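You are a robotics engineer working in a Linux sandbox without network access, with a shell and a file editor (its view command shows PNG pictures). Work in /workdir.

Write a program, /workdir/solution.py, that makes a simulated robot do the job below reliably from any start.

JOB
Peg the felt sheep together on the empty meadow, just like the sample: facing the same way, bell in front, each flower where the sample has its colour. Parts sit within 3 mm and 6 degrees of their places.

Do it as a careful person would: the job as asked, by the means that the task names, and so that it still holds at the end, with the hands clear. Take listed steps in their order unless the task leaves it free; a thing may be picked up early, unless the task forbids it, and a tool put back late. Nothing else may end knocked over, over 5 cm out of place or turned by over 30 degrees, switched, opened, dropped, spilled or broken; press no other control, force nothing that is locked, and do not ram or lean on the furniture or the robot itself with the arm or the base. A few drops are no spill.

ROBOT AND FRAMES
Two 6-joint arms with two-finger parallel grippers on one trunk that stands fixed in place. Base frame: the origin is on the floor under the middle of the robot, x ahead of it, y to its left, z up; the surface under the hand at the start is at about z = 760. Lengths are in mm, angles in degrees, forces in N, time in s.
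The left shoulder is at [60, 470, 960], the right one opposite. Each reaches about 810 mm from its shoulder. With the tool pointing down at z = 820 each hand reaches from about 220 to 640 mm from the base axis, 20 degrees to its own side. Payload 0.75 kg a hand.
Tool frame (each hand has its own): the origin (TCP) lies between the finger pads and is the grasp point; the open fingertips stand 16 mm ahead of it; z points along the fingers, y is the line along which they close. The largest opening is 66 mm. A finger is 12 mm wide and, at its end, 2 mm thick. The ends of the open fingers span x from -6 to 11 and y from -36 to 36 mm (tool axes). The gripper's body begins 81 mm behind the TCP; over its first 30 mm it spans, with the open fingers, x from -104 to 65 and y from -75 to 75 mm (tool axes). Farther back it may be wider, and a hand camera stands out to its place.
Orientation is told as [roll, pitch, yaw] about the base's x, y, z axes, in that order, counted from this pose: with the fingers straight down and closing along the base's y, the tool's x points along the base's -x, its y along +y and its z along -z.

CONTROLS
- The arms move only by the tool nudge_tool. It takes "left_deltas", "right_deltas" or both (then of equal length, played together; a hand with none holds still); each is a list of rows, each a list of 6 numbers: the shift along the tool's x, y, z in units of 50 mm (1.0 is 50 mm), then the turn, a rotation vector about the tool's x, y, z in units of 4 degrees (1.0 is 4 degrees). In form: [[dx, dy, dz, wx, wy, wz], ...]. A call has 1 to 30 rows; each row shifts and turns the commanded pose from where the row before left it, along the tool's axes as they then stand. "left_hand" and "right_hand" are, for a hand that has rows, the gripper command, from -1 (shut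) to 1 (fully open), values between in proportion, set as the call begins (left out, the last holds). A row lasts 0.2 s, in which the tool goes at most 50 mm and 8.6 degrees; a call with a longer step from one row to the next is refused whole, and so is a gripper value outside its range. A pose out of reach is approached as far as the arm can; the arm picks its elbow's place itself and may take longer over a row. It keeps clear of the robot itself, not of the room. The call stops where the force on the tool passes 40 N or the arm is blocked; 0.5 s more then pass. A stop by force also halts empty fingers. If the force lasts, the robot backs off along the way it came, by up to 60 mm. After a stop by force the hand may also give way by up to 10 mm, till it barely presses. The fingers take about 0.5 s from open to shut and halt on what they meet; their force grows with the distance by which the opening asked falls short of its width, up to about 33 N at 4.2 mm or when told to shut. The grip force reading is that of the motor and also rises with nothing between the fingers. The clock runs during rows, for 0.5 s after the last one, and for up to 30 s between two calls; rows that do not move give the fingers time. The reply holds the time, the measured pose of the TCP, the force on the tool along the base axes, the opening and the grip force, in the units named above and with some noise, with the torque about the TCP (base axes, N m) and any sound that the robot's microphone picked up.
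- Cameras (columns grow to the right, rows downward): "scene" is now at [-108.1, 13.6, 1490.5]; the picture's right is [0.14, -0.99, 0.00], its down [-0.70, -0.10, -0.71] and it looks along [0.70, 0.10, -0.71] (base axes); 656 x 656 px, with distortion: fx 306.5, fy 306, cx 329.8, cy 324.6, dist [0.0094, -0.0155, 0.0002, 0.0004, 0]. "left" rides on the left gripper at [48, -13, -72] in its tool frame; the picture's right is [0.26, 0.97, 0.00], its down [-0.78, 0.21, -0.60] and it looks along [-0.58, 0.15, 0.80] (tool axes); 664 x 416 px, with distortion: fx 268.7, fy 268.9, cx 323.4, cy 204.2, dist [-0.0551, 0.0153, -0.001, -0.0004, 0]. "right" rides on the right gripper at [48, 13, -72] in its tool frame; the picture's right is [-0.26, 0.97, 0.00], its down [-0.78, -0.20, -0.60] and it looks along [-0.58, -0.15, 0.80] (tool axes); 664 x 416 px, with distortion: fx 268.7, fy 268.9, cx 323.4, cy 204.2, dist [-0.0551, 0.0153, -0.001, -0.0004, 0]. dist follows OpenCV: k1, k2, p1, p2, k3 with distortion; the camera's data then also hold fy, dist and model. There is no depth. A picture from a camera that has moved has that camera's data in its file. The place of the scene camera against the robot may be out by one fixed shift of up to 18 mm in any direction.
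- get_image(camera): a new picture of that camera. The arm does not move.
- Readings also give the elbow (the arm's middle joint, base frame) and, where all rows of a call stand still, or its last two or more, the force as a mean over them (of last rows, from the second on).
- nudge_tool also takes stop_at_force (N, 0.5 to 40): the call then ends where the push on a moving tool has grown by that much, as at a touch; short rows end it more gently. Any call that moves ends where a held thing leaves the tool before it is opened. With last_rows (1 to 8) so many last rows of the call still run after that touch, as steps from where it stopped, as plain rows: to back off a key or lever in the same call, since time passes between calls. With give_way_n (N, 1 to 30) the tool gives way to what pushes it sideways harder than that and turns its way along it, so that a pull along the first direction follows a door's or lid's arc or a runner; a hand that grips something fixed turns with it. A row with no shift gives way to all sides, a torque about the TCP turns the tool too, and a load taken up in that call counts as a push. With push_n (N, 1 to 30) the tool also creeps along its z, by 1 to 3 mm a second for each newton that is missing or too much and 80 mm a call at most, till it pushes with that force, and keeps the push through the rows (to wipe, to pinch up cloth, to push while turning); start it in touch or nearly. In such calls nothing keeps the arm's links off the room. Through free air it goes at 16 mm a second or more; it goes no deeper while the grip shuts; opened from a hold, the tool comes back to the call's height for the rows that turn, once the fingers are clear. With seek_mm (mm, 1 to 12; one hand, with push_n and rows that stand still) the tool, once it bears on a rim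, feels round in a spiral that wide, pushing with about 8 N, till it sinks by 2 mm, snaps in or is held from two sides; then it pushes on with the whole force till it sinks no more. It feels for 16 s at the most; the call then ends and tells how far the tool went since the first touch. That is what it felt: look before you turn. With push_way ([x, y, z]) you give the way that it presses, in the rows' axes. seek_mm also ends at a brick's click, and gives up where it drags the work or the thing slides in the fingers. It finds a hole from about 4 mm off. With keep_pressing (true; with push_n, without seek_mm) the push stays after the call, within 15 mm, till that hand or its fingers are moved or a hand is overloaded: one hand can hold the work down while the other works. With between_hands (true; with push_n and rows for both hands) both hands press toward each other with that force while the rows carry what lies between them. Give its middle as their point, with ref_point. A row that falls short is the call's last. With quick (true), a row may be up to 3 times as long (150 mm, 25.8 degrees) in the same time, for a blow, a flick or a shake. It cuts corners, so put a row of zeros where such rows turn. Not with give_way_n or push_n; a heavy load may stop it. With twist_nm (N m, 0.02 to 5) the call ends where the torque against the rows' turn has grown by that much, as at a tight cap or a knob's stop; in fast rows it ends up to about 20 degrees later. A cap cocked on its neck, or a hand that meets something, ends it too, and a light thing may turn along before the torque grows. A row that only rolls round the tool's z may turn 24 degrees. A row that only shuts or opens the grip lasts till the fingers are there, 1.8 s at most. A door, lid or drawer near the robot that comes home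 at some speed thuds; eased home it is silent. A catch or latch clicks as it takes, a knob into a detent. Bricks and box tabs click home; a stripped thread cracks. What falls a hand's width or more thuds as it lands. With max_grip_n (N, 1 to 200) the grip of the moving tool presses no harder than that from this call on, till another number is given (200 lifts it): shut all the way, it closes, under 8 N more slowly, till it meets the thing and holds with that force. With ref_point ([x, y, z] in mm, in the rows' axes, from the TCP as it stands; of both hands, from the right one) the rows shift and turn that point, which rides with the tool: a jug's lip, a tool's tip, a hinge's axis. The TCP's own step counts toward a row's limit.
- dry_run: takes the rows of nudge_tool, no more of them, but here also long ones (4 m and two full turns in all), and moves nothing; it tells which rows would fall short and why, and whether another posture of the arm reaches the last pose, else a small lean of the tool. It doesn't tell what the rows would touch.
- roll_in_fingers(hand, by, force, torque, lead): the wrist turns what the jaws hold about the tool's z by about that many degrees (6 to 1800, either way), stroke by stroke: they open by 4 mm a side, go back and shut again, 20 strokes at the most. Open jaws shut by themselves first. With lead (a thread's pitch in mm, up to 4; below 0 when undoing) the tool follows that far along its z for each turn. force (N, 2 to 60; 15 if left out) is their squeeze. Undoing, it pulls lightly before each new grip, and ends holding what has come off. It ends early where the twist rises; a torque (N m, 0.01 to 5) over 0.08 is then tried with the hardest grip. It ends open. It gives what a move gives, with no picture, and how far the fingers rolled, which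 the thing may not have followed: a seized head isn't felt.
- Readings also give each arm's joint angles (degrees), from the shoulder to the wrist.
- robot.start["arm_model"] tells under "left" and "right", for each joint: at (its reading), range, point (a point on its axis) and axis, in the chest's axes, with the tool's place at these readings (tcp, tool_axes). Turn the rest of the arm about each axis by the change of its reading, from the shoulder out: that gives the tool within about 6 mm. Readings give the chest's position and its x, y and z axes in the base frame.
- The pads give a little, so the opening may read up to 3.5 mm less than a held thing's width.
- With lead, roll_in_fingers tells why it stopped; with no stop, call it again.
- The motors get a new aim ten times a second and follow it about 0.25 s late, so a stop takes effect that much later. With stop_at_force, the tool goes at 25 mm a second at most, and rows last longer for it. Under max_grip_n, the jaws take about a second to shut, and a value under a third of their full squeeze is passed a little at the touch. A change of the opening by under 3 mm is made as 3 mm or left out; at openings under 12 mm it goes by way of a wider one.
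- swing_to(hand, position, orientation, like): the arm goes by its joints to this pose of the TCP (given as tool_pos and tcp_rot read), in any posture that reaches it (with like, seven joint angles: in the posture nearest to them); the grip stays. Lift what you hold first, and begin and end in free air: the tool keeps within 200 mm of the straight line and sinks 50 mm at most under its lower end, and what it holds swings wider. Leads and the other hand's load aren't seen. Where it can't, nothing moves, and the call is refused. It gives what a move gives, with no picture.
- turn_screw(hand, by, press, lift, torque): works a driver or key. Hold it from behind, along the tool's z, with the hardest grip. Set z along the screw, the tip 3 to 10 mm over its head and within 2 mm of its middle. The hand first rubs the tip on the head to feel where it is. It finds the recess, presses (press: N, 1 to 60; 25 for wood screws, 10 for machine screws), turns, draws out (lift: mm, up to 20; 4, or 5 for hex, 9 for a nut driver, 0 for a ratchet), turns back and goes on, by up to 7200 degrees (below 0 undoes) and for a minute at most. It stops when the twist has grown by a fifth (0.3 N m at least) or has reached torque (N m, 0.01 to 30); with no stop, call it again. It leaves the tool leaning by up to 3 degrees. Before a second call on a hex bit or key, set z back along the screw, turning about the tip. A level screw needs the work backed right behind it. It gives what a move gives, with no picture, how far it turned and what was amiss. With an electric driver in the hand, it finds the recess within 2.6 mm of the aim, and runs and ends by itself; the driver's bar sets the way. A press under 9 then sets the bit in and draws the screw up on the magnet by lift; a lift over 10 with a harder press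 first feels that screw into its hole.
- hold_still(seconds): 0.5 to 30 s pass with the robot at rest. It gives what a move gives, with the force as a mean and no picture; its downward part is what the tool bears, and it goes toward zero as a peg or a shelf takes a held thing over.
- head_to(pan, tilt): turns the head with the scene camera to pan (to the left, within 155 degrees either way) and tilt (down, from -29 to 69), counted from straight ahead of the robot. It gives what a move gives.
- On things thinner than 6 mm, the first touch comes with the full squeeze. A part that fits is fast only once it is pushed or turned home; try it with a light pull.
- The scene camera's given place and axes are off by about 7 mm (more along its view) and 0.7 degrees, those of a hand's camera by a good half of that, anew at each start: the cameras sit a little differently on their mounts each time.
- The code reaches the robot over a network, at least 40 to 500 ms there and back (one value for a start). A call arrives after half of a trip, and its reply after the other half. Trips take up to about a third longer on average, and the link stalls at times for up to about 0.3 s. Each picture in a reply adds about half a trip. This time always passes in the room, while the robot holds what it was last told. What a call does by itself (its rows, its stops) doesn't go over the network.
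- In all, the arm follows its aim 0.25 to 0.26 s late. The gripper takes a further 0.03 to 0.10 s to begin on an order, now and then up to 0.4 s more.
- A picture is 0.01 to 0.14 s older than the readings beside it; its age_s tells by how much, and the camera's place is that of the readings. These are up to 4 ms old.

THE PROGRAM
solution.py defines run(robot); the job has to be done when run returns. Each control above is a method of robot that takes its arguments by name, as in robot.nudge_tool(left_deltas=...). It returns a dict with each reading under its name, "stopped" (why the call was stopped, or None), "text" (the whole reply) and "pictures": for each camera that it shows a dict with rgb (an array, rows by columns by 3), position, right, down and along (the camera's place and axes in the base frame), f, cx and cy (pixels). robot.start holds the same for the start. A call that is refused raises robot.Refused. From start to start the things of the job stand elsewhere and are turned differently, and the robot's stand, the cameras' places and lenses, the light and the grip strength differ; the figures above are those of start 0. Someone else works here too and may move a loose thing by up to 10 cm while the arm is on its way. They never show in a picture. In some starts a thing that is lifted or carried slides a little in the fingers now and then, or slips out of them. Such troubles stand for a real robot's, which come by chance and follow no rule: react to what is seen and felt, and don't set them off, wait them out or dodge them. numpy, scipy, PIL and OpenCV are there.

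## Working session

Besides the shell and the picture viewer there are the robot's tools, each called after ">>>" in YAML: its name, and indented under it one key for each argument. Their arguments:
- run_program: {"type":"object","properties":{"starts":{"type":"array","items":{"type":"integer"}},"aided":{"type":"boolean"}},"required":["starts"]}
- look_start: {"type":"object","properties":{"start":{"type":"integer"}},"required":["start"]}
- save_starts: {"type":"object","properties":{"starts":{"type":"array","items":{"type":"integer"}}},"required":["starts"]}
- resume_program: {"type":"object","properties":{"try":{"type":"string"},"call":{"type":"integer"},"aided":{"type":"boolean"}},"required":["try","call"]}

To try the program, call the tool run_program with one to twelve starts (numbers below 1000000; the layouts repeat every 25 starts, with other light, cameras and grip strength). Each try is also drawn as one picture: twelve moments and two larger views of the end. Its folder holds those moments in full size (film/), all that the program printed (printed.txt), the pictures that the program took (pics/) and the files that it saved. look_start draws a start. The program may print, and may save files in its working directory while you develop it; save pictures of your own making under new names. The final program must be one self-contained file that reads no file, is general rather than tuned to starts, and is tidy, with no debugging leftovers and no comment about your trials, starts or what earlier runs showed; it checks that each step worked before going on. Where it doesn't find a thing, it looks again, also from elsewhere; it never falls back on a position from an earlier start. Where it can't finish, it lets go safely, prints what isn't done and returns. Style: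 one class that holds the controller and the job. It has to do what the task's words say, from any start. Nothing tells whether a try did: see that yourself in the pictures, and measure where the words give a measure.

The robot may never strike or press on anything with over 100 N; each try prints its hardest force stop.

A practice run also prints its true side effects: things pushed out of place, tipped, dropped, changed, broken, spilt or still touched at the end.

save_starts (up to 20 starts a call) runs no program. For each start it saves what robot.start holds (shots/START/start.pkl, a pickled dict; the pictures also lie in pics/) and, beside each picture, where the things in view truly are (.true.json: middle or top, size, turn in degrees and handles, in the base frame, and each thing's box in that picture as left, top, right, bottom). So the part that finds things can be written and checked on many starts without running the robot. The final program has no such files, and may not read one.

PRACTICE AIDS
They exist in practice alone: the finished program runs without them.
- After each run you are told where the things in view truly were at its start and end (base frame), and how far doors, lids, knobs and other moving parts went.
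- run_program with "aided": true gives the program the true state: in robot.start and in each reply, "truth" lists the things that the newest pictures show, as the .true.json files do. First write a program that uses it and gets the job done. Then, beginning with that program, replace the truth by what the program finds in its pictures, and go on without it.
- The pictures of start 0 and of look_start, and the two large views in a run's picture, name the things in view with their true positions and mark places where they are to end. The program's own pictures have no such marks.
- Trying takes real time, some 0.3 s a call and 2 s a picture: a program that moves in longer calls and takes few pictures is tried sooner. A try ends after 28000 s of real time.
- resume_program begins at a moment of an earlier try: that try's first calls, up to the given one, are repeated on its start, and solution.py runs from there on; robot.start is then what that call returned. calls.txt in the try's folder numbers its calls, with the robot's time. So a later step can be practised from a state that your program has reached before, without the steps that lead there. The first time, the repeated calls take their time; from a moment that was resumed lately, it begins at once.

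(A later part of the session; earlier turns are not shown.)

```bash
cd /workdir && cat src/g_plan.py src/f_survey.py
```

```text
    # ------------------------------------------------------------ choosing grasps

    def reach_cost(self, hand, poses):
        """What it costs to hold the tool at these poses and a little above them."""
        flat, costs = poses.reshape(-1, 4, 4), np.full(poses.shape[:-2], np.inf).ravel()
        lean = angle_between(flat[:, :3, 2], np.array(DOWN))
        fair = np.flatnonzero(lean < MOST_LEAN)
        fair = fair[lowest(GRIPPER_BODY, flat[fair]) > TABLE + 5]
        costs[fair] = (self.strain(hand, flat[fair]) + 0.5 * self.strain(hand, shift(z=HOVER) @ flat[fair])
                       + (lean[fair] / 50) ** 2)
        return costs.reshape(poses.shape[:-2])

    def hold_costs(self, hand, land, poses, widths, play=OPEN_PLAY, spare=0.0):
        """What it costs to hold these widths with the tool at these poses, among the things of a relief."""
        costs = self.reach_cost(hand, poses)
        fair = np.isfinite(costs)
        if fair.any():
            costs[fair] += room_cost(land, poses[fair], np.broadcast_to(widths, fair.shape)[fair], play, spare)[0]
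        return costs

    def seat_costs(self, hand, land, seat, grasps):
        """What it costs to fill a seat with each of these grasps, for each of the part's symmetries."""
        tools = seat_pose(seat) @ symmetries(seat.kind)[:, None] @ grasps.pose
        keys = tools.reshape(-1, 16) @ np.sqrt(np.arange(2, 18))
        _, first, same = np.unique(keys.round(5), return_index=True, return_inverse=True)
        return self.hold_costs(hand, land, tools.reshape(-1, 4, 4)[first], grasps.width[first % len(grasps.width)],
                               RELEASE_PLAY, seat.depth - seat.peck)[same].reshape(tools.shape[:2])

    def onward_costs(self, seat, things):
        """For each hand, what it costs to fill a seat among these things with each grasp of its part."""
        land = relief(things)
        return {hand: self.seat_costs(hand, land, seat, GRASPS[seat.kind]).min(0) for hand in HANDS}

    def own_costs(self, kind):
        """What each grasp of a kind costs by itself; one like a grasp that has failed costs more."""
        grasps = GRASPS[kind]
        return grasps.cost + sum(1.5 * ramp(norm((grasps.pose - pose)[:, :3, 1:3].reshape(-1, 6)), 0.6, 0.2)
                                 for failed, pose in self.failures if failed == kind)

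    def pick_costs(self, part, also=()):
        """For each hand, what it costs to take a part with each grasp."""
        land, grasps = relief([thing for thing in self.things if thing is not part] + list(also)), GRASPS[part.kind]
        return {hand: self.hold_costs(hand, land, part.pose @ grasps.pose, grasps.width) + self.own_costs(part.kind)
                for hand in HANDS}

    def order_of(self, seats):
        """An order in which the seats filled earlier are least in the way."""
        def cost_as_last(seat):
            costs = self.onward_costs(seat, self.built + [stand_in(other) for other in seats if other is not seat])
            return least(costs, GRASPS[seat.kind].cost) + 0.5 * (seat.kind in COLOURS)

        seats, order = list(seats), []
        while len(seats) > 1:
            order.insert(0, min(seats, key=cost_as_last))
            seats.remove(order[0])
        return seats + order

    def rests_for(self, part, land):
        """Free places where a part can be put down on its way: poses on the table or the rack, and seats in the rack."""
        kind, rack, rests = part.kind, self.rack.part, []
        if kind not in RACKED:
            table = ConvexHull(self.table).equations
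            grid = np.stack(np.meshgrid(np.arange(200, 680, 35), np.arange(-330, 330, 35)), -1).reshape(-1, 2)
            spots = [(*spot, TABLE) for spot in grid[(grid @ table[:, :2].T + table[:, 2]).max(1) < -8]]
            if rack and kind in ("body", "head", "collar"):
                spots += list(carry(rack.pose, [(x, 0, RACK_TOP) for x in (19, 58, 96, 138)]))
            tilts = KINDS[kind].fallen if kind == "tuft" else KINDS[kind].usual
            poses = np.array([shift(*spot) for spot in spots])[:, None] @ resting(kind, tilts, np.zeros(2), 0, 15)
            free = headroom(land, carry(poses, thinned(SHAPES[kind], 12)))[..., MARGINS.index(10)] > -10.5
            rests += [Record(pose=pose, seat=None, cost=2.0 * (kind == "tuft")) for pose in poses[free]]
        holes = RACK_WIDE_HOLES if kind in ("leg", "ear") else RACK_NARROW_HOLES if kind in COLOURS + ("tuft",) else []
        for hole, yaw in itertools.product(holes if rack else (), range(0, 360, 15)):
            seat = new_seat(kind, self.rack, shift(*hole, RACK_FLOOR + (kind == "ear")) @ turn("z", yaw), 9)
            if all(norm(thing.pose[:2, 3] - seat_pose(seat)[:2, 3]) > 30 for thing in self.loose if thing is not part):
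                rests.append(Record(pose=seat_pose(seat), seat=seat, cost=1.0))
        return rests

    def best_rest(self, part, holds, onward, also=()):
        """The best way to put a part down so that it can be taken again for its seat.

        Each hand has its holds, and its costs of filling the seat. Where no rest leads on to the seat, one near the
        robot is best."""
        land = relief([thing for thing in self.things if thing is not part] + list(also))
        rests = self.rests_for(part, land)
        poses = np.array([rest.pose for rest in rests]).reshape(-1, 4, 4)
        onward = {hand: few(GRASPS[part.kind], costs + self.own_costs(part.kind)) for hand, costs in onward.items()}
        nearer = DETOUR + norm(poses[:, :2, 3] - [330, 0]) / 60
        reach = [np.min([(self.reach_cost(hand, poses[:, None] @ grasps.pose) + grasps.cost).min(1, initial=np.inf)
                         for hand, grasps in ways.items()], 0) for ways in (holds, onward)]
        bounds = reach[0] + np.minimum(reach[1], nearer)

        def costs_at(q, ways):
            return {hand: self.hold_costs(hand, land, poses[q] @ grasps.pose, grasps.width) + grasps.cost
                    for hand, grasps in ways.items()}

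        q, cost = cheapest(bounds + [rest.cost for rest in rests],
                           lambda q: least(costs_at(q, holds)) + min(least(costs_at(q, onward)), nearer[q]) - bounds[q])
        if q is None:
            return Record(cost=np.inf)
        return Record(**{**vars(best_way(part, holds, costs_at(q, holds))), "cost": cost + HOP, "rest": rests[q]})

    def detour(self, part, picks, onward, also=()):
        """The best way to take a part and put it down again."""
        return self.best_rest(part, {hand: few(GRASPS[part.kind], costs) for hand, costs in picks.items()}, onward, also)

    def choose_way(self, seat, onward):
        """The part, the hand and the grasp with which to begin filling a seat."""
        picks = {part: self.pick_costs(part) for part in self.loose if part.kind == seat.kind}
        best = min((best_way(part, dict.fromkeys(HANDS, GRASPS[seat.kind]), {hand: costs[hand] + onward[hand] for hand in HANDS})
                    for part, costs in picks.items()), key=lambda way: way.cost, default=Record(cost=np.inf))
        for part in sorted(picks, key=lambda part: least(picks[part]))[:2]:
            if best.cost > HOP + 1 + least(picks[part]) + least(onward, GRASPS[seat.kind].cost):
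                best = min(best, self.detour(part, picks[part], onward), key=lambda way: way.cost)
        return best

    # ------------------------------------------------------------ taking stock

    def stance(self, hand, target, swing, lean, spin, distance, back):
        """A pose high above the work from which the hand's camera takes in the target and what is round it."""
        arm, side = self.arms[hand], 1 if hand == "left" else -1
        outward = heading(target - arm.shoulder)
        pose = pointing(outward + swing * side, lean, spin * side)
        pose[:3, 3] = target - [back, 0, 0] - pose[:3, :3] @ (turn("y", -22)[:3, 2] * distance + arm.mount[:3, 3])
        pose[2, 3] += max(0, SURVEY_HEIGHT - lowest(gripper(FULL_OPEN), pose))
        poses = np.array([shift(*turn("z", outward)[:3, 0] * -step) @ pose for step in range(0, 400, 10)])
        return poses[np.argmin(np.maximum(self.strain(hand, poses), 0.9))]

    def overview(self, target, stances):
        views = []
        for hand in HANDS:
            self.park(OTHER[hand])
            for stance in stances:
                with contextlib.suppress(Trouble):
                    self.travel(hand, self.stance(hand, target, *stance))
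                    views.append(self.look(hand))
        return views

    def rough_meadows(self):
        """Rough poses of what may be the empty meadow, as the head sees it from one way after another."""
        for pan, tilt in ((0, 45), (25, 50), (-25, 50), (0, 30)):
            for hand in HANDS:
                self.park(hand)
            self.robot.head_to(pan=pan, tilt=tilt)
            picture = self.robot.get_image(camera="scene")["pictures"]["scene"]
            for patch in green_patches(make_view(picture, given_camera(picture)))[:1]:
                yield patch.pose

    def find_mount(self, hand, views):
        """Where the hand's camera sits, from the fingers in its pictures."""
        rig = Record(doubt=np.array([6, 6, 6, 0.4, 0.4, 0.4]), poses=lambda state: len(views) * [
            shift(*state[:3]) @ CAMERA_MOUNT[hand] @ twist(np.r_[0, 0, 0, state[3:]])])
        for view in views:
            view.pose, view.fingers = CAMERA_MOUNT[hand], []
        fit(views, [place(views[0].own, np.eye(4), [1e-3] * 6)], searches=(40, 25, 12, 6, 3, 2), rig=rig)
        self.arms[hand].mount = views[0].pose

    def calibrate(self, views, things, searches, others=()):
        """Fit these things together with the errors of the joint readings."""
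        begin = np.concatenate([self.arms[hand].offsets for hand in HANDS])

        def poses(state):
            for hand, offsets in zip(HANDS, (begin + state).reshape(2, 6)):
                self.arms[hand].offsets = offsets
            return [self.aimed(view).pose for view in views]

        fit(views, things, others, searches, Record(doubt=np.tile(OFFSET_DOUBT, 2), poses=poses))

    def calibrate_on_meadow(self, views, rough):
        """Calibrate cameras and arms; the meadow's rim is fitted first, then its holes either way round."""
        for hand, arm in self.arms.items():
            arm.offsets = np.zeros(6)
            self.find_mount(hand, [view for view in views if view.hand == hand])
        rim = place(MEADOW[:2], rough, (30, 30, 0.01, 0.01, 0.01, 15))
        self.calibrate(views, [rim], (45, 30, 18, 10, 5))
        tries = [place(MEADOW, rim.pose @ turn("z", angle), LEVEL_DOUBT) for angle in (0, 180)]
        for meadow in tries:
            fit(views, [meadow], searches=(5, 3))
        self.ground.part = max(tries, key=lambda thing: thing.match)
        self.calibrate(views, [self.ground.part], (4, 2.5))
        return self.ground.part.match > 0.7

    def read_sample(self, views):
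        """Learn from the sample which colour goes where and which way the sheep faces."""
        spots = [spots_of(views, colour, TABLE + 43, 10)[:3] for colour in COLOURS]
        fits = [(*align(FLOWER_HOLES, [seen[k] for k in order]), [COLOURS[k] for k in order])
                for seen in itertools.product(*spots) for order in itertools.permutations(range(4))]
        pose, errors, colours = min(fits, key=lambda found: found[1].max(), default=(None, np.array([np.inf]), None))
        if errors.max() > 4:
            return False
        ground = Thing(part=place(MEADOW, pose))
        ways = [sum(sheep_seats(ground, colours, facing), []) for facing in (0, 180)]
        heads = np.array([[carry(seat_pose(seat), KINDS["head"].middle) for seat in seats if seat.kind == "head"]
                          for seats in ways])
        facing = int(np.argmax(vote(views, "black", heads)))
        things = [ground.part] + [stand_in(seat) for seat in ways[facing]]
        points = carry(inv(pose), np.concatenate([cloud(thing)[::5] for thing in things]))
        self.fixtures = [place([piece(points[ConvexHull(points).vertices], None, like="sample")], pose)]
        self.stages = sheep_seats(self.ground, colours, 180 * facing)
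        self.seats = sum(self.stages, [])
        return True

    def begin(self):
        """Find the meadow, calibrate the arms on it and read the sample."""
        for rough in self.rough_meadows():
            views = self.overview(carry(rough, [0, 0, MEADOW_TOP]), STANCES)
            if self.calibrate_on_meadow(views, rough):
                break
        else:
            raise Trouble("the empty meadow is not in sight")
        for offset in ((130, -130, 0), (130, 130, 0), None):
            if self.read_sample(views):
                return views
            if offset:
                views += self.overview(self.ground.part.pose[:3, 3] + offset, STANCES[1:4])
        raise Trouble("the sample is not in sight")

    @property
    def built(self):
        return [seat.part for seat in [self.ground] + self.seats if seat.part]

    @property
    def things(self):
        return self.built + self.loose + self.fixtures + [self.rack.part] * bool(self.rack.part)

    def scene_round(self, point, *but, reach=190):
        return [thing for thing in self.things if thing not in but and norm(thing.pose[:2, 3] - point[:2]) < reach
                + 100 * (thing is self.rack.part)]

    def level_at(self, spot):
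        """The height of the table, the rack or the meadow at a spot."""
        for support, top in ((self.rack.part, RACK_TOP), (self.ground.part, MEADOW_TOP)):
            if support and clearance(support.shape, support.pose, [[spot[0], spot[1], TABLE + 7]]) < 0:
                return TABLE + top
        return TABLE

    def refind_meadow(self, views):
        old = self.ground.part.pose
        shape = merged(self.built, old)
        found = recognise(best_views(views, carry(old, [0, 0, 20]), []), shape, [old], [], doubt=LEVEL_DOUBT, reach=15)
        if found.rating < SURE:
            for spot in [spot for spot in spots_of(views, "grass", TABLE + MEADOW_TOP, 55)[:3]
                         if norm(spot - self.fixtures[0].pose[:3, 3]) > 90]:
                poses = [shift(*spot[:2], TABLE) @ turn("z", yaw) for yaw in range(0, 360, 15)]
                found = max(found, recognise(best_views(views, spot, []), shape, poses, [], doubt=LEVEL_DOUBT, reach=35),
                            key=lambda thing: thing.rating)
        if found.rating > LIKELY:
            move_with(self.built, found.pose)

    def check_seats(self, views):
        """See which of the seats that were worked on hold their part; one that sits badly counts as loose."""
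        for seat in sorted(self.seats, key=lambda seat: bool(seat.part)):
            covered = any(other.part and seat.kind in RESTS_ON.get(other.kind, ()) for other in self.seats)
            if seat.tries and seat.base.part and not covered:
                old, seat.part = seat.part, None
                poses = [old.pose] if old else list(seat_pose(seat) @ symmetries(seat.kind)[:4])
                poses += [shift(z=z) @ pose for z in (5, 10) for pose in poses]
                part = self.recognise_part(views, seat.kind, poses, seat_floor(seat), (3, 3, 3, 4, 4, 4), 4)
                if part.rating > (FAINT if old else LIKELY):
                    distance, angle = seat_error(seat, part.pose)
                    if distance < 3.5 and angle < 9:
                        seat.part = old or part
                    elif part.rating > LIKELY:
                        self.loose.append(part)

    def recognise_part(self, views, kind, poses, floor=-np.inf, doubt=(5, 5, 1.5, 2, 2, 12), reach=8):
        middle = carry(poses[0], KINDS[kind].middle)
        scene = self.scene_round(middle)
        part = recognise(best_views(views, middle, scene), SHAPES[kind], poses, scene, floor, doubt, reach)
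        part.kind = kind
        if part.rating and not self.unclaimed(carry(part.pose, KINDS[kind].middle)):
            part.rating = 0.0
        return part

    def unclaimed(self, point):
        return all(clearance(thing.shape, thing.pose, [point]) > 2 for thing in self.things)

    def wanted(self, kind):
        return (sum(seat.kind == kind and not seat.part for seat in self.seats)
                - sum(part.kind == kind for part in self.loose))

    def find_loose(self, views, kind, fallen):
        """Add the missing parts of a kind that rest in the usual way, or in any way and on anything."""
        info, found = KINDS[kind], []
        racked = kind in RACKED and not fallen
        tilts, doubt = (info.usual + info.fallen, (5, 5, 4, 12, 12, 12)) if fallen else (info.usual, (5, 5, 1.5, 2, 2, 12))
        heights = np.unique([round(carry(resting(kind, [tilt], np.zeros(2), 0, 360)[0], info.middle)[2] / 8) * 8
                             for tilt in tilts])
        for level, height in itertools.product((TABLE, TABLE + RACK_TOP, TABLE + MEADOW_TOP) if fallen else
                                               (TABLE + RACK_FLOOR * racked,), heights):
            spots = [spot for spot in spots_of(views, info.stuff, level + height, info.radius)
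                     if self.unclaimed(spot) and (not fallen or self.level_at(spot) == level)]
            for spot in spots[:self.wanted(kind) + 3]:
                if self.wanted(kind) > 0:
                    poses = [pose for pose in resting(kind, tilts, spot, level)
                             if abs(carry(pose, info.middle)[2] - spot[2]) < 6]
                    part = self.recognise_part(views, kind, poses, TABLE + RACK_TOP + 2 if racked else -np.inf,
                                               doubt, info.radius)
                    (self.loose if part.rating > SURE else found).append(part)
        for part in sorted(found, key=lambda part: -part.rating):
            if self.wanted(kind) > 0 and part.rating > LIKELY and self.unclaimed(carry(part.pose, info.middle)):
                self.loose.append(part)

    def find_rack(self):
        """The rack, from the legs and flowers that stand in it."""
        racked = [part for part in self.loose if part.kind in RACKED and np.isfinite(part.floor)]
        holes = [np.array(RACK_WIDE_HOLES if part.kind == "leg" else RACK_FLOWER_HOLES) for part in racked]
        spots = np.array([part.pose[:3, 3] for part in racked])
        best = []
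        for i, j in itertools.combinations(range(len(racked)), 2):
            for pair in itertools.product(holes[i], holes[j]):
                local = carry(inv(align(pair, spots[[i, j]])[0]), spots)[:, :2]
                matches = [(hole, spot) for mine, at, spot in zip(holes, local, spots) for hole in mine if norm(hole - at) < 3]
                best = max(best, matches, key=len)
        if len(best) > 4 or (len(best) > 2 and not self.rack.part):
            self.rack.part = place(RACK, align(*zip(*best))[0])

    def find_sign(self, views):
        for spot in [spot for spot in spots_of(views, "wool", TABLE + 14, 22) if self.unclaimed(spot)][:3]:
            poses = [shift(*spot[:2], TABLE) @ turn("z", yaw) for yaw in range(0, 180, 15)]
            sign = recognise(best_views(views, spot, self.things), SIGN, poses, self.things, reach=30)
            if sign.rating > LIKELY:
                self.fixtures[1:] = [sign]
                return

    def take_stock(self, views):
        """Find where everything is now, looking again from elsewhere while a part is missing."""
        middle = self.ground.part.pose[:3, 3]
        targets = [self.last_spot, middle + [-170, 0, 0], middle + [0, 200, 0], middle + [0, -200, 0]]
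        known, self.loose = self.loose, []
        self.refind_meadow(views)
        self.check_seats(views)
        for old in known:
            part = self.recognise_part(views, old.kind, [old.pose], old.floor, reach=5)
            if part.rating > SURE and self.wanted(old.kind) > 0:
                self.loose.append(part)
        while True:
            for fallen, kind in itertools.product((False, True), KINDS):
                if self.wanted(kind) > 0:
                    self.find_loose(views, kind, fallen)
                if kind == "leg":
                    self.find_rack()
            if not targets or not any(self.wanted(kind) > 0 for kind in KINDS):
                break
            views = views + self.overview(targets.pop(0), STANCES[1:4])
        if len(self.fixtures) < 2:
            self.find_sign(views)
        self.table += [thing.pose[:2, 3] for thing in self.things]
        return views
```

```bash
cd /workdir && cat src/a_geom.py src/b_shapes.py
```

```text
"""Peg the felt sheep together on the empty meadow, like the sample.

Lengths are in mm, angles in degrees, poses are 4 x 4 matrices in the base frame.
"""
import contextlib
import functools
import itertools
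from types import SimpleNamespace as Record

import cv2
import numpy as np
from scipy import ndimage
from scipy.optimize import least_squares
from scipy.spatial import ConvexHull
from scipy.spatial.transform import Rotation

TABLE = 760.0
HANDS = ("left", "right")
OTHER = {"left": "right", "right": "left"}
FULL_OPEN = 66.0


# ---------------------------------------------------------------- geometry

def shift(x=0.0, y=0.0, z=0.0):
    pose = np.eye(4)
    pose[:3, 3] = x, y, z
    return pose


def turn(axis, angle):
    """Rotation about one axis; an array of angles gives an array of poses."""
    angle = np.radians(angle)
    i, j = {"x": (1, 2), "y": (2, 0), "z": (0, 1)}[axis]
    pose = np.zeros(np.shape(angle) + (4, 4)) + np.eye(4)
    pose[..., i, i] = pose[..., j, j] = np.cos(angle)
    pose[..., j, i] = np.sin(angle)
    pose[..., i, j] = -np.sin(angle)
    return pose


def twist(six):
    """Pose from a shift and a rotation vector."""
    pose = shift(*six[:3])
    pose[:3, :3] = Rotation.from_rotvec(np.radians(six[3:])).as_matrix()
    return pose


def untwist(pose):
    return np.r_[pose[:3, 3], np.degrees(Rotation.from_matrix(pose[:3, :3]).as_rotvec())]


def inv(pose):
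    return np.linalg.inv(pose)


def carry(pose, points):
    """Points (n x 3) moved by one pose, or by each of an array of poses."""
    return np.asarray(points, float) @ np.swapaxes(pose[..., :3, :3], -1, -2) + (
        pose[..., None, :3, 3] if pose.ndim > 2 else pose[:3, 3])


def norm(vectors):
    return np.linalg.norm(vectors, axis=-1)


def wrap(angle):
    return (angle + 180.0) % 360.0 - 180.0


def heading(vector):
    return np.degrees(np.arctan2(vector[1], vector[0]))


def angle_between(a, b):
    return np.degrees(np.arccos(np.clip(np.sum(a * b, -1) / norm(a) / norm(b), -1, 1)))


def difference(pose, reference):
    """Shift and rotation, in base axes, that lead from the reference to the pose."""
    return np.r_[pose[:3, 3] - reference[:3, 3], untwist(pose @ inv(reference))[3:]]


def blend(a, b, share):
    step = difference(b, a) * share
    return shift(*(a[:3, 3] + step[:3])) @ twist(np.r_[0, 0, 0, step[3:]]) @ shift(*-a[:3, 3]) @ a


def align(model, seen):
    """The level pose that lays the model's points best on those seen, and how far each is then off."""
    model, seen = (np.asarray(points, float)[:, :2] @ [1, 1j] for points in (model, seen))
    spin = np.exp(1j * np.angle(np.vdot(model - model.mean(), seen - seen.mean())))
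    origin = seen.mean() - spin * model.mean()
    return shift(origin.real, origin.imag, TABLE) @ turn("z", np.angle(spin, True)), np.abs(origin + spin * model - seen)


def cheapest(bounds, extra, limit=500):
    """The index and the cost of the best choice, each of which costs its bound and an extra that is slow to find."""
    best = (None, np.inf)
    for k in np.argsort(bounds)[:limit]:
        if bounds[k] >= best[1]:
            break
        cost = bounds[k] + extra(k)
        if cost < best[1]:
            best = (k, cost)
    return best


def pointing(azimuth, lean, spin=0.0):
    """Tool orientation: the fingers lean from straight down toward the azimuth."""
    return turn("z", azimuth) @ turn("y", -np.asarray(lean)) @ turn("z", spin) @ turn("y", 180.0)


# ---------------------------------------------------------------- arm kinematics

def arm_geometry(start, hand):
    """Link lengths and joint ranges of a six-joint arm with a spherical wrist."""
    model = start["arm_model"][hand]
    points = np.array(model["point"]) + start["chest position"]
    shoulder, elbow, wrist = points[1], points[3], points[5]
    bend = angle_between(elbow - shoulder, wrist - elbow) - model["at"][3]
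    return Record(
        shoulder=shoulder, upper=norm(elbow - shoulder), fore=norm(wrist - elbow), crank=-bend,
        tool=norm(np.array(model["tcp"]) + start["chest position"] - wrist),
        sense=np.sign(model["axis"][0][2]), range=np.array(model["range"])[[0, 1, 3, 4, 5, 6]])


def forward(arm, joints):
    """Frames of the elbow, the wrist and the tool."""
    q = np.moveaxis(np.asarray(joints, float), -1, 0)
    elbow = (shift(*arm.shoulder) @ turn("z", arm.sense * q[0]) @ turn("y", q[1] + arm.crank)
             @ shift(z=arm.upper))
    wrist = elbow @ turn("y", q[2] - arm.crank) @ shift(z=arm.fore)
    tool = (wrist @ turn("z", arm.sense * q[3]) @ turn("y", q[4]) @ turn("z", arm.sense * q[5])
            @ shift(z=arm.tool))
    return elbow, wrist, tool


def inverse(arm, tool):
    """Joint angles with the elbow up and the wrist bent down; NaN where out of reach."""
    reach = tool[..., :3, 3] - arm.tool * tool[..., :3, 2] - arm.shoulder
    azimuth = np.degrees(np.arctan2(reach[..., 1], reach[..., 0]))
    with np.errstate(invalid="ignore"):
        bend = np.arccos((norm(reach) ** 2 - arm.upper ** 2 - arm.fore ** 2) / (2 * arm.upper * arm.fore))
    upper = np.degrees(np.arctan2(norm(reach[..., :2]), reach[..., 2])
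                       - np.arctan2(arm.fore * np.sin(bend), arm.upper + arm.fore * np.cos(bend)))
    bend = np.degrees(bend)
    rest = turn("y", -upper - bend) @ turn("z", -azimuth) @ tool
    return np.stack([
        arm.sense * azimuth, upper - arm.crank, bend + arm.crank,
        arm.sense * np.degrees(np.arctan2(rest[..., 1, 2], rest[..., 0, 2])),
        np.degrees(np.arccos(np.clip(rest[..., 2, 2], -1, 1))),
        arm.sense * np.degrees(np.arctan2(rest[..., 2, 1], -rest[..., 2, 0]))], -1)


def senses(path):
    """For each step of a path, the way in which each joint turns or has last turned."""
    ways = [np.zeros(6)]
    for step in np.diff(path, axis=0):
        ways.append(np.where(np.abs(step) > 0.004, np.sign(step), ways[-1]))
    return np.array(ways[1:])


def read_pose(reply, hand):
    roll, pitch, yaw = reply[hand + "_tcp_rot"]
    return (shift(*reply[hand + "_tool_pos"]) @ turn("z", yaw) @ turn("y", pitch) @ turn("x", roll)
            @ turn("y", 180.0))


def read_joints(arm, reply, hand):
    """The joint angles that agree best with the rounded readings of both the joints and the tool."""
    joints = np.delete(reply[hand + "_joint angles"], 2)
    here, *moved = forward(arm, joints + np.r_[np.zeros((1, 6)), 0.01 * np.eye(6)])[2]
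    weights = np.array([1, 1, 1, 0.7, 0.7, 0.7])
    rows = np.array([difference(pose, here) * weights / 0.01 for pose in moved]).T
    return joints + np.linalg.solve(rows.T @ rows + 2 * np.eye(6),
                                    rows.T @ (difference(read_pose(reply, hand), here) * weights))

# ---------------------------------------------------------------- shapes
# A shape is a list of convex pieces. A piece with a facing is a mark or a hole's mouth on another.

class Thing(Record):
    """A record that is equal to itself alone."""
    __eq__, __ne__, __hash__ = object.__eq__, object.__ne__, object.__hash__


def piece(points, stuff, facing=None, on=0, trust=1.0, like=None):
    points = np.array(points, float)
    centre = (points.min(0) + points.max(0)) / 2
    solid = facing is None
    return Record(points=points, stuff=stuff, like=like or stuff, on=on, trust=trust, solid=solid, cloud=None,
                  facing=None if solid else np.array(facing, float), centre=centre,
                  radius=norm(points - centre).max(),
                  planes=np.unique(ConvexHull(points).equations.round(4), axis=0) if solid else None)


def ring(a, b=None, z=0.0, x=0.0, y=0.0, count=20):
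    angle = np.linspace(0, 2 * np.pi, count, endpoint=False)
    grow = 2 / (1 + np.cos(np.pi / count))
    return np.c_[x + grow * a * np.cos(angle), y + grow * (b or a) * np.sin(angle), np.full(count, z)]


def turned(*profile, x=0.0, y=0.0):
    """Points of a round body from (height, radius) pairs."""
    return np.concatenate([ring(radius, z=z, x=x, y=y) for z, radius in profile])


def squared(*profile, x=0.0, y=0.0):
    """Points of a four-sided body from (height, half length, half width) triples."""
    return np.array([(x + i * a, y + j * b, z) for z, a, b in profile for i in (-1, 1) for j in (-1, 1)])


def ovoid(radii, centre=(0, 0, 0), power=2.0, count=140):
    k = np.arange(count) + 0.5
    z = 1 - 2 * k / count
    ways = np.c_[np.sqrt(1 - z * z) * np.cos(2.39996 * k), np.sqrt(1 - z * z) * np.sin(2.39996 * k), z]
    ways /= np.sum(np.abs(ways) ** power, 1)[:, None] ** (1 / power)
    return ways * (1 + 1.7 / count) * radii + centre


def place(shape, pose, doubt=(3, 3, 3, 3, 3, 3), floor=-np.inf):
    """A shape at a pose that may be out by the doubt, in the axes of its pivot; what lies below the floor is hidden."""
    return Thing(shape=shape, pose=pose, doubt=np.array(doubt, float), pivot=shift(*shape[0].centre), floor=floor)


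def squashed(shape, middle, axis, factor):
    """A shape pressed flatter along an axis."""
    return [piece(old.points + np.outer((old.points - middle) @ axis, axis) * (factor - 1),
                  old.stuff, old.facing, old.on, old.trust, old.like) for old in shape]


def cloud(thing):
    """Points spread over a thing's surface, in the base frame."""
    solids = [piece for piece in thing.shape if piece.solid]
    for piece in solids:
        if piece.cloud is None:
            gap = np.clip(piece.radius / 12, 3, 9)
            patches = []
            for corners in piece.points[ConvexHull(piece.points).simplices]:
                steps = int(norm(corners - np.roll(corners, 1, 0)).max() / gap * 1.5) + 1
                i, j = np.triu_indices(steps + 1)
                patches.append(np.c_[i, j - i, steps - j] @ corners / steps)
            points = np.concatenate(patches)
            piece.cloud = points[np.unique(np.round(points / gap), axis=0, return_index=True)[1]]
    return carry(thing.pose, np.concatenate([piece.cloud for piece in solids]))


def clearance(shape, pose, points, enough=40.0):
    """Least distance between a shape at this pose and the points; below zero where they overlap."""
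    local = carry(inv(pose), points)
    least = enough
    for piece in shape:
        if piece.solid:
            near = local[np.sum((local - piece.centre) ** 2, 1) < (piece.radius + max(least, 0)) ** 2]
            if len(near):
                least = min(least, (near @ piece.planes[:, :3].T + piece.planes[:, 3]).max(1).min())
    return least


def lowest(shape, poses):
    return (poses[..., 2, :3] @ np.concatenate([piece.points for piece in shape]).T).min(-1) + poses[..., 2, 3]


@functools.lru_cache(None)
def gripper(opening):
    """The gripper about the point between its fingers; the first four pieces are the fingers."""
    tip = [(x, y, FINGERTIP) for x in (-5, 5) for y in (0, 1.7)]
    middle = [(-16.3, 3, -16), (13.8, 3, -16), (-14, 15.5, -16), (11.4, 15.3, -16)]
    root = [(x, y, z) for x, z in ((-33, -52), (-27, -82), (33, -45), (27, -82)) for y in (5, 29)]
    fingers = [piece((np.array(points) + [0, opening / 2, 0]) * [1, side, 1], stuff, like="finger")
               for side in (1, -1) for points, stuff in ((tip + middle, "finger"), (middle + root, None))]
    return fingers + GRIPPER_BODY


FINGERTIP = 16.0
GRIPPER_BODY = [piece(points, None, like="finger") for points in (
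    squared((-81, 33, 76), (-112, 40, 76), x=-3),
    squared((-112, 30, 28), (-220, 34, 34), x=-3),
    squared((-62, 14, 24), (-98, 20, 24), x=48),
    squared((-106, 12, 24), (-125, 38, 24), (-162, 38, 24), x=-70) + np.repeat([[-25, 0, 0], [0, 0, 0]], [4, 8], 0))]
FOREARM = [piece(turned((-330, 42), (30, 42)), None, like="finger")]
UP, DOWN = (0, 0, 1), (0, 0, -1)
LEG_HOLES = [(8 + i * 19, 14 + j * 11) for i in (-1, 1) for j in (-1, 1)]
FLOWER_HOLES = [(-54, -12), (-24, -35), (14, -38), (48, -25)]
MEADOW_TOP = 20.0
MEADOW = [
    piece(np.r_[ring(68.6, 51, z=MEADOW_TOP, count=40), ring(70.1, 52.5, z=17.9, count=40)], "grass", trust=0.2),
    piece(np.r_[ring(75, 57, count=30), ring(75, 57, z=16, count=30)], None, like="bark")
] + [piece(ring(radius, z=MEADOW_TOP, x=x, y=y), "not grass", UP)
     for holes, radius in ((LEG_HOLES, 6.0), (FLOWER_HOLES, 3.45)) for x, y in holes]


def mark(stuff, centre, azimuth, rise, points, on=0, trust=1.0):
    """A flat mark on a piece, looking toward this azimuth and this high above the level."""
    frame = shift(*centre) @ turn("z", azimuth) @ turn("y", 90 - rise)
    return piece(carry(frame, points), stuff, frame[:3, 2], on, trust)


def on_skull(points):
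    """These points, lifted or lowered onto the top of the head."""
    inside = 1 - np.sum(((points[:, :2] - SKULL_CENTRE[:2]) / SKULL_RADII[:2]) ** 2, 1)
    return np.c_[points[:, :2], SKULL_CENTRE[2] + SKULL_RADII[2] * np.sqrt(inside)]


def flower(colour):
    petal = ovoid((4.2, 4.7, 4.2), (7.5, 0, 37.4), count=50)
    return [piece(turned((0, 2.4), (0.8, 2.9), (36, 2.9)), "stem")] + [
        piece(carry(turn("z", angle), petal), colour, trust=0.4) for angle in range(0, 360, 60)
    ] + [piece(ovoid((5, 5, 4.5), (0, 0, 38.5), count=50), None, like=colour)]


NECK, TAIL = -27.6, 32.5
SKULL_CENTRE, SKULL_RADII = np.array([3.9, 0, 15.9]), np.array([24.3, 18.2, 19.1])
CROWN, EAR_SLOT = -2.0, (12.9, 9.6)
LEG = [piece(turned((0, 3.8), (2.6, 5.5), (53.4, 5.5), (56, 3.8)), "black")]
BODY = [
    piece(ovoid((44.1, 27.6, 22.2), (0, 0, 21.2), 3.9, 200), "wool", trust=0.15),
    piece(squared((46, 4.4, 4.4), (69.6, 4.4, 4.4), (70.5, 3.8, 3.8), x=NECK), "peg", trust=0.25),
    piece(turned((40, 14), (46, 14), x=NECK), None, like="wool"),
    mark("pit", (TAIL, 0, 42.5), 0, 78, ring(3.3, count=12))]
COLLAR = [
    piece(turned((0, 14), (1, 15), (7.7, 15), (8.7, 14)), "red", trust=0.5),
    piece(ovoid((4, 4, 4), (-18.6, 0, 4.5), count=80), "gold"),
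    piece(squared((8.7, 4.7, 4.7)), "pit", UP)]
HEAD = [
    piece(np.maximum(ovoid(SKULL_RADII, SKULL_CENTRE), [-99, -99, 0]), "black", trust=0.4),
    piece(np.r_[ovoid((5.5, 9.8, 10.3), (-21.7, 0, 10.2)), ovoid((12.4, 14.4, 12.9), (-8.7, 0, 13.9))],
          "black", trust=0.4),
    piece(on_skull(ring(3.3, x=CROWN, count=12)), "pit", (-0.2, 0, 1)),
    mark("skin", (-26.9, 0, 13.8), 180, 20, ring(4.4, count=12), on=1)
] + [piece(on_skull(squared((0, 4.2, 2.5), x=EAR_SLOT[0], y=side * EAR_SLOT[1])), "pit", (0.1, 0.6 * side, 0.8))
     for side in (1, -1)
     ] + [mark("white", (-10.4, 12.1 * side, 23.2), 123 * side, 24, ring(4.6, count=12)) for side in (1, -1)]
EAR = [
    piece(carry(shift(0, 11.8, 14.3) @ turn("x", -3.3), ovoid((7.8, 14.6, 5.0), power=2.2)), "black", trust=0.6),
    piece(squared((0, 3.3, 1.4), (1.3, 3.9, 2.0), (14, 3.9, 2.0)), "black"),
    mark("skin", (0, 14.7, 18.3), 90, 86.7, ring(9.4, 4.1, count=16))]
TUFT = [
    piece(ovoid((9.7, 9.7, 9.2), (0, 0, 19.7)), "wool", trust=0.2),
    piece(turned((0, 2.4), (0.8, 2.9), (14, 2.9)), "peg")]
COLOURS = ("yellow", "pink", "blue", "orange")
SHAPES = dict(leg=LEG, body=BODY, collar=COLLAR, head=HEAD, ear=EAR, tuft=TUFT,
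              **{colour: flower(colour) for colour in COLOURS})
SIGN = [piece(squared((0, 45, 18.3), (36, 45, 0.5)), "wool", trust=0.5)]
RACK_TOP, RACK_FLOOR = 14.0, 4.0
RACK_WIDE_HOLES = [(x, y) for x in (0, 38) for y in (-20, 20)]
RACK_FLOWER_HOLES = [(x, y) for x in (117, 159) for y in (-20, 20)]
RACK_NARROW_HOLES = [(75, -20), (75, 20)] + RACK_FLOWER_HOLES
RACK = [piece(squared((0, 114, 40), (RACK_TOP, 114, 40), x=60), None, like="rack")] + [
    piece(ring(radius, z=RACK_TOP, x=x, y=y), "pit", UP)
    for holes, radius in ((RACK_WIDE_HOLES, 6.0), (RACK_NARROW_HOLES, 3.45)) for x, y in holes]
RACKED = ("leg",) + COLOURS

# For each kind of part: the stuff, middle and radius of its main blob, the turn about its axis after which it looks
# the same (0: any), the force it is gripped with, and the pitch and roll in which it usually rests or may fall.
KINDS = dict(
    body=Record(stuff="wool", middle=(0, 0, 21), radius=28, period=360, squeeze=20,
                usual=[(0, 0)], fallen=[(0, 90), (0, -90), (90, 0), (-90, 0), (-155, 0)]),
    **{colour: Record(stuff=colour, middle=(0, 0, 37), radius=10, period=60, squeeze=6,
                      usual=[(0, 0)], fallen=[(0, 78), (180, 0)]) for colour in COLOURS},
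    collar=Record(stuff="red", middle=(0, 0, 5), radius=14, period=360, squeeze=8, usual=[(0, 0)], fallen=[(0, 90)]),
    head=Record(stuff="black", middle=(0, 0, 15), radius=18, period=360, squeeze=15, usual=[(0, 0)],
                fallen=[(0, 90), (0, -90), (0, 180), (-20, 0), (0, 45), (0, -45), (0, 135), (0, -135)]),
    leg=Record(stuff="black", middle=(0, 0, 32), radius=6, period=0, squeeze=20, usual=[(0, 0)], fallen=[(90, 0)]),
    ear=Record(stuff="black", middle=(0, 10, 13), radius=9, period=360, squeeze=8,
               usual=[(12.6, -28.4), (-12.6, -28.4)], fallen=[(0, 0), (0, 180), (90, 0), (-90, 0)]),
    tuft=Record(stuff="wool", middle=(0, 0, 19.7), radius=9, period=0, squeeze=6, usual=[(0, 0)], fallen=[(70, 0)]))


def resting(kind, tilts, spot, level, step=20):
    """Poses in which a part of this kind may rest on a level with its main blob over a spot."""
    info, poses = KINDS[kind], []
    for pitch, roll in tilts:
        period = info.period if (pitch, roll) in ((0, 0), (180, 0)) else 360
        for yaw in np.arange(0, max(period, 1), step):
            pose = turn("z", yaw) @ turn("x", roll) @ turn("y", pitch)
            poses.append(shift(*(spot[:2] - carry(pose, info.middle)[:2]), level - lowest(SHAPES[kind], pose)) @ pose)
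    return poses


def merged(things, frame):
    """One shape, in this frame, made of several things; what lies below their floors is cut off."""
    shape = []
    for thing in things:
        first = len(shape)
        for old in thing.shape:
            points = carry(thing.pose, old.points)
            if old.solid and points[:, 2].max() > thing.floor + 1:
                points[:, 2] = np.maximum(points[:, 2], thing.floor - 2)
            facing = None if old.solid else frame[:3, :3].T @ thing.pose[:3, :3] @ old.facing
            shape.append(piece(carry(inv(frame), points), old.stuff, facing, old.on + first, old.trust, old.like))
    return shape


def move_with(things, pose):
    """Let the first of these things go to this pose, and the others with it."""
    motion = pose @ inv(things[0].pose)
    for thing in things:
        thing.pose = motion @ thing.pose


def new_seat(kind, base, offset, depth, peck=3.5, tip=(0, 0, 0)):
    """A place for a part: its pose on a base, how deep it goes, how deep it is tried, and where its peg or hole is."""
    return Thing(kind=kind, base=base, offset=offset, depth=depth, peck=peck, tip=np.array(tip, float), part=None, tries=0)


def sheep_seats(ground, colours, facing):
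    """The seats of all parts on the seat that holds the meadow, in stages; within a stage the order is free."""
    body = new_seat("body", ground, shift(*np.mean(LEG_HOLES, 0), 50) @ turn("z", facing), 12, 5)
    head = new_seat("head", body, shift(NECK - 10, 0, 54.5), 16, 4, (10, 0, 0))
    return [[*(new_seat("leg", ground, shift(*hole, 6), 14) for hole in LEG_HOLES),
             *(new_seat(colour, ground, shift(*hole, 6), 14) for colour, hole in zip(colours, FLOWER_HOLES))],
            [body], [new_seat("tuft", body, shift(TAIL, 0, 32), 10.5)],
            [new_seat("collar", body, shift(NECK, 0, 45.5), 25, 5)], [head],
            [new_seat("ear", head, shift(EAR_SLOT[0], side * EAR_SLOT[1], 22.7) @ turn("z", 90 - 90 * side), 8)
             for side in (1, -1)],
            [new_seat("tuft", head, shift(CROWN, 0, 22), 12)]]


def seat_pose(seat):
    """Where a seat's part belongs, going by the nearest part below it that is there."""
    return (seat.base.part.pose if seat.base.part else seat_pose(seat.base)) @ seat.offset


def stand_in(seat):
    return place(SHAPES[seat.kind], seat_pose(seat))


def symmetries(kind):
    """The turns about its axis after which a part looks the same."""
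    return turn("z", np.arange(0, 360, KINDS[kind].period or 15))


def mouth(seat, height=0.0):
    """The place where a part's peg or hole first meets its seat, or this high above it."""
    return carry(seat_pose(seat), seat.tip + [0, 0, seat.depth + height])


def seat_floor(seat):
    """The height below which a seated part is hidden."""
    return seat_pose(seat)[2, 3] + seat.depth + 2 if seat.kind in RACKED + ("ear", "tuft") else -np.inf


def seat_error(seat, pose):
    """How far, in mm and in degrees, a part at this pose is from its seat."""
    error = inv(seat_pose(seat)) @ pose
    keyed = KINDS[seat.kind].period == 360
    middle = np.array(KINDS[seat.kind].middle) * (0.5 if seat.kind in COLOURS else 1)
    return norm(carry(error, middle) - middle), norm(untwist(error)[3:]) if keyed else angle_between(error[:3, 2], UP)


def grasp_set(kind):
    """Poses of the tool on a part, with their widths and costs.

    A contact is a point between the pads, the azimuths toward which the tool may lean, the width, a cost, and the
    places of the point on the pads: how far from their tips and how far below their middle."""
    every = range(0, 360, 15)
    contacts = {
        "leg": [((0, 0, 47), every, 11, 0, ((11, 0), (6, 0), (3.5, 0)))],
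        "flower": [((0, 0, 37.4), range(0, 360, 60), 22, 0, ((9, 0), (5, 0))),
                   ((0, 0, 37.4), range(30, 360, 60), 23.4, 0.5, ((9, 0), (5, 0)))],
        "body": [((x, 0, 24), (0, 180), 55, abs(x) / 30, ((14, 0),)) for x in (0, -10, 10)],
        "collar": [((0, 0, 4.4), [a for a in every if abs(a % 180 - 90) > 35], 30, 0, ((3, 0), (3, 3))),
                   ((0, 0, 4.4), (60, 120, 240, 300), 30, 1.0, ((3, 0), (3, 3))),
                   ((-3.8, 0, 4.4), (90, 270), 37.6, 1.5, ((3, 0), (3, 3)))],
        "head": [((4, 0, 17), (0, 180), 36, 0, ((11, 0), (6, 0))),
                 ((4, 0, 17), (12, -12, 168, 192), 36.5, 0.6, ((11, 0), (6, 0))),
                 ((0.5, 0, 13), (90, 270), 55, 1.0, ((8, 0),))],
        "ear": [((0, 9.5, 14.4), (90, 270), 15.6, 0, ((6, 0), (3.5, 0), (3, 2.5))),
                ((0, 10, 14.4), (75, 105, 255, 285), 16.5, 0.6, ((6, 0), (3.5, 0), (3, 2.5))),
                ((0, 11.8, 14.3), (0, 180, 10, -10, 170, 190), 29, 1.0, ((3, 0), (3, 2.5)))],
        "tuft": [((0, 0, 19.7), every, 19.4, 0, ((6.5, 0), (4, 0)))],
    }["flower" if kind in COLOURS else kind]
    rows = [(shift(*point) @ pointing(azimuth, lean) @ shift(-rise, 0, bite - FINGERTIP), point, width,
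             cost + 0.3 * pads.index((bite, rise)))
            for point, azimuths, width, cost, pads in contacts
            for azimuth, lean, (bite, rise) in itertools.product(azimuths, range(0, 180, 5), pads)]
    if kind == "ear":
        for (pitch, roll), azimuth, lean in itertools.product(KINDS[kind].usual, every, range(0, 70, 10)):
            level = turn("y", -pitch) @ turn("x", -roll) @ pointing(azimuth, lean)
            rows.append((shift(0, 11, 14) @ level @ shift(-2, 0, 4 - FINGERTIP), (0, 11, 14),
                         np.ptp(EAR[0].points @ level[:3, 1]), 2.0))
    rows += [(pose @ turn("z", 180), *rest) for pose, *rest in rows]
    return Record(**dict(zip(("pose", "point", "width", "cost"), map(np.array, zip(*rows)))))


GRASPS = {kind: grasp_set(kind) for kind in KINDS}


# ---------------------------------------------------------------- room for the gripper

CELL, MARGINS = 0.5, (0.5, 1.5, 3.0, 5.5, 10.0, 15.0)


def relief(things):
    """Maps of how high these things stand, each grown by one of the margins."""
    solids = [(carry(thing.pose, piece.points)[:, :2], piece.planes @ inv(thing.pose))
              for thing in things for piece in thing.shape if piece.solid]
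    corners = np.concatenate([points for points, _ in solids])
    origin = corners.min(0) - 20
    heights = np.zeros(((corners.max(0) + 20 - origin) / CELL).astype(int), np.float32)
    for points, planes in solids:
        window = tuple(slice(int(span.min()), int(span.max()) + 1) for span in (points - origin).T / CELL)
        slope = np.where(np.abs(planes[:, 2]) < 1e-6, 1e-6, planes[:, 2])
        levels = -((origin + CELL * (np.stack(np.mgrid[window], -1) + 0.5)) @ planes[:, :2].T + planes[:, 3]) / slope
        top, bottom = levels[..., slope > 0].min(-1), levels[..., slope < 0].max(-1)
        heights[window] = np.maximum(heights[window], top * (top > bottom))
    maps = [heights]
    for step in np.diff(MARGINS, prepend=0):
        disc = cv2.getStructuringElement(cv2.MORPH_ELLIPSE, (round(2 * step / CELL) + 1,) * 2)
        maps.append(cv2.dilate(maps[-1], disc) + np.float32(step))
    return Record(origin=origin, maps=np.stack(maps[1:], -1))


def headroom(land, points):
    """For each margin, how far a set of points could sink before it comes that near to the things of a relief."""
    cells = np.clip(((points[..., :2] - land.origin) / CELL).astype(int), 0, np.array(land.maps.shape[:2]) - 1)
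    return (points[..., 2:].astype(np.float32) - land.maps[cells[..., 0], cells[..., 1]]).min(-2)


def thinned(shape, gap):
    points = cloud(place(shape, np.eye(4)))
    return points[np.unique(np.round(points / gap), axis=0, return_index=True)[1]]


FINGER_POINTS = np.r_[np.linspace((-5, 0, FINGERTIP), (5, 0, FINGERTIP), 5),
                      np.linspace((-5, 1.7, FINGERTIP), (5, 1.7, FINGERTIP), 5),
                      thinned(gripper(0)[:1], 3), thinned(gripper(0)[1:2], 10)]
BODY_POINTS = thinned(GRIPPER_BODY, 18)
OUTER_POINTS = np.concatenate([piece.points for piece in gripper(FULL_OPEN)])
BASE_EDGE, BASE_MARGIN = (150.0, 800.0), 42.0


def base_gap(poses):
    """How much farther the gripper is from the robot's base than the robot demands."""
    near = poses[..., 0, 3] < 380
    gap = np.full(near.shape, 99.0)
    gap[near] = norm(np.maximum(carry(poses[near], OUTER_POINTS)[..., ::2] - BASE_EDGE, 0)).min(-1) - BASE_MARGIN
    return gap


def finger_points(poses, openings):
    points = FINGER_POINTS + np.multiply.outer(openings, [[0, 0.5, 0]])
    return carry(poses, np.concatenate([points, points * [1, -1, 1]], -2))


def withdrawn(poses, distance):
    """The tool raised by a distance, in the plane of its pads."""
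    up = np.array(UP) - poses[..., :3, 1] * poses[..., 2:3, 1]
    moved = poses.copy()
    moved[..., :3, 3] += distance * up / norm(up)[..., None]
    return moved


def room_cost(land, poses, widths, play, spare=0.0):
    """What it costs that things are near the gripper as it holds these widths and opens by the play.

    It may stay higher by up to the spare; how much higher it has to stay is given too."""
    opened = np.minimum(widths + play, FULL_OPEN)
    points = np.concatenate([finger_points(poses, widths - 2), finger_points(poses, opened),
                             finger_points(withdrawn(poses, 14), opened)], -2)
    fingers, body = headroom(land, points)[..., :4], headroom(land, carry(poses, BODY_POINTS))[..., 3:]
    short = np.maximum(0, -np.minimum(fingers[..., 0], body[..., 0]))
    near = -np.concatenate([fingers[..., 1:], body[..., 1:]], -1) - short[..., None]
    cost = np.clip(near / np.diff(MARGINS), 0, 1) @ [0.8, 0.5, 0.2, 1.0, 0.4] + 2.5 * short / max(spare, 1)
    return np.where((short <= spare) & (points[..., 2].min(-1) > TABLE + 0.4), cost, np.inf), short


def few(grasps, costs, count=60):
    """The cheapest of these grasps, with these costs."""
    chosen = [k for k in np.argsort(costs)[:count] if np.isfinite(costs[k])]
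    return Record(pose=grasps.pose[chosen], point=grasps.point[chosen], width=grasps.width[chosen], cost=costs[chosen])


def least(costs, extra=0.0):
    """The least of the costs of both hands."""
    return min((each + extra).min(initial=np.inf) for each in costs.values())


def best_way(part, grasps, costs):
    """The cheapest of the grasps of both hands."""
    hand = min(costs, key=lambda hand: costs[hand].min(initial=np.inf))
    k = np.argmin(costs[hand])
    return Record(part=part, hand=hand, pose=grasps[hand].pose[k], point=grasps[hand].point[k],
                  width=grasps[hand].width[k], cost=costs[hand][k], rest=None)
```

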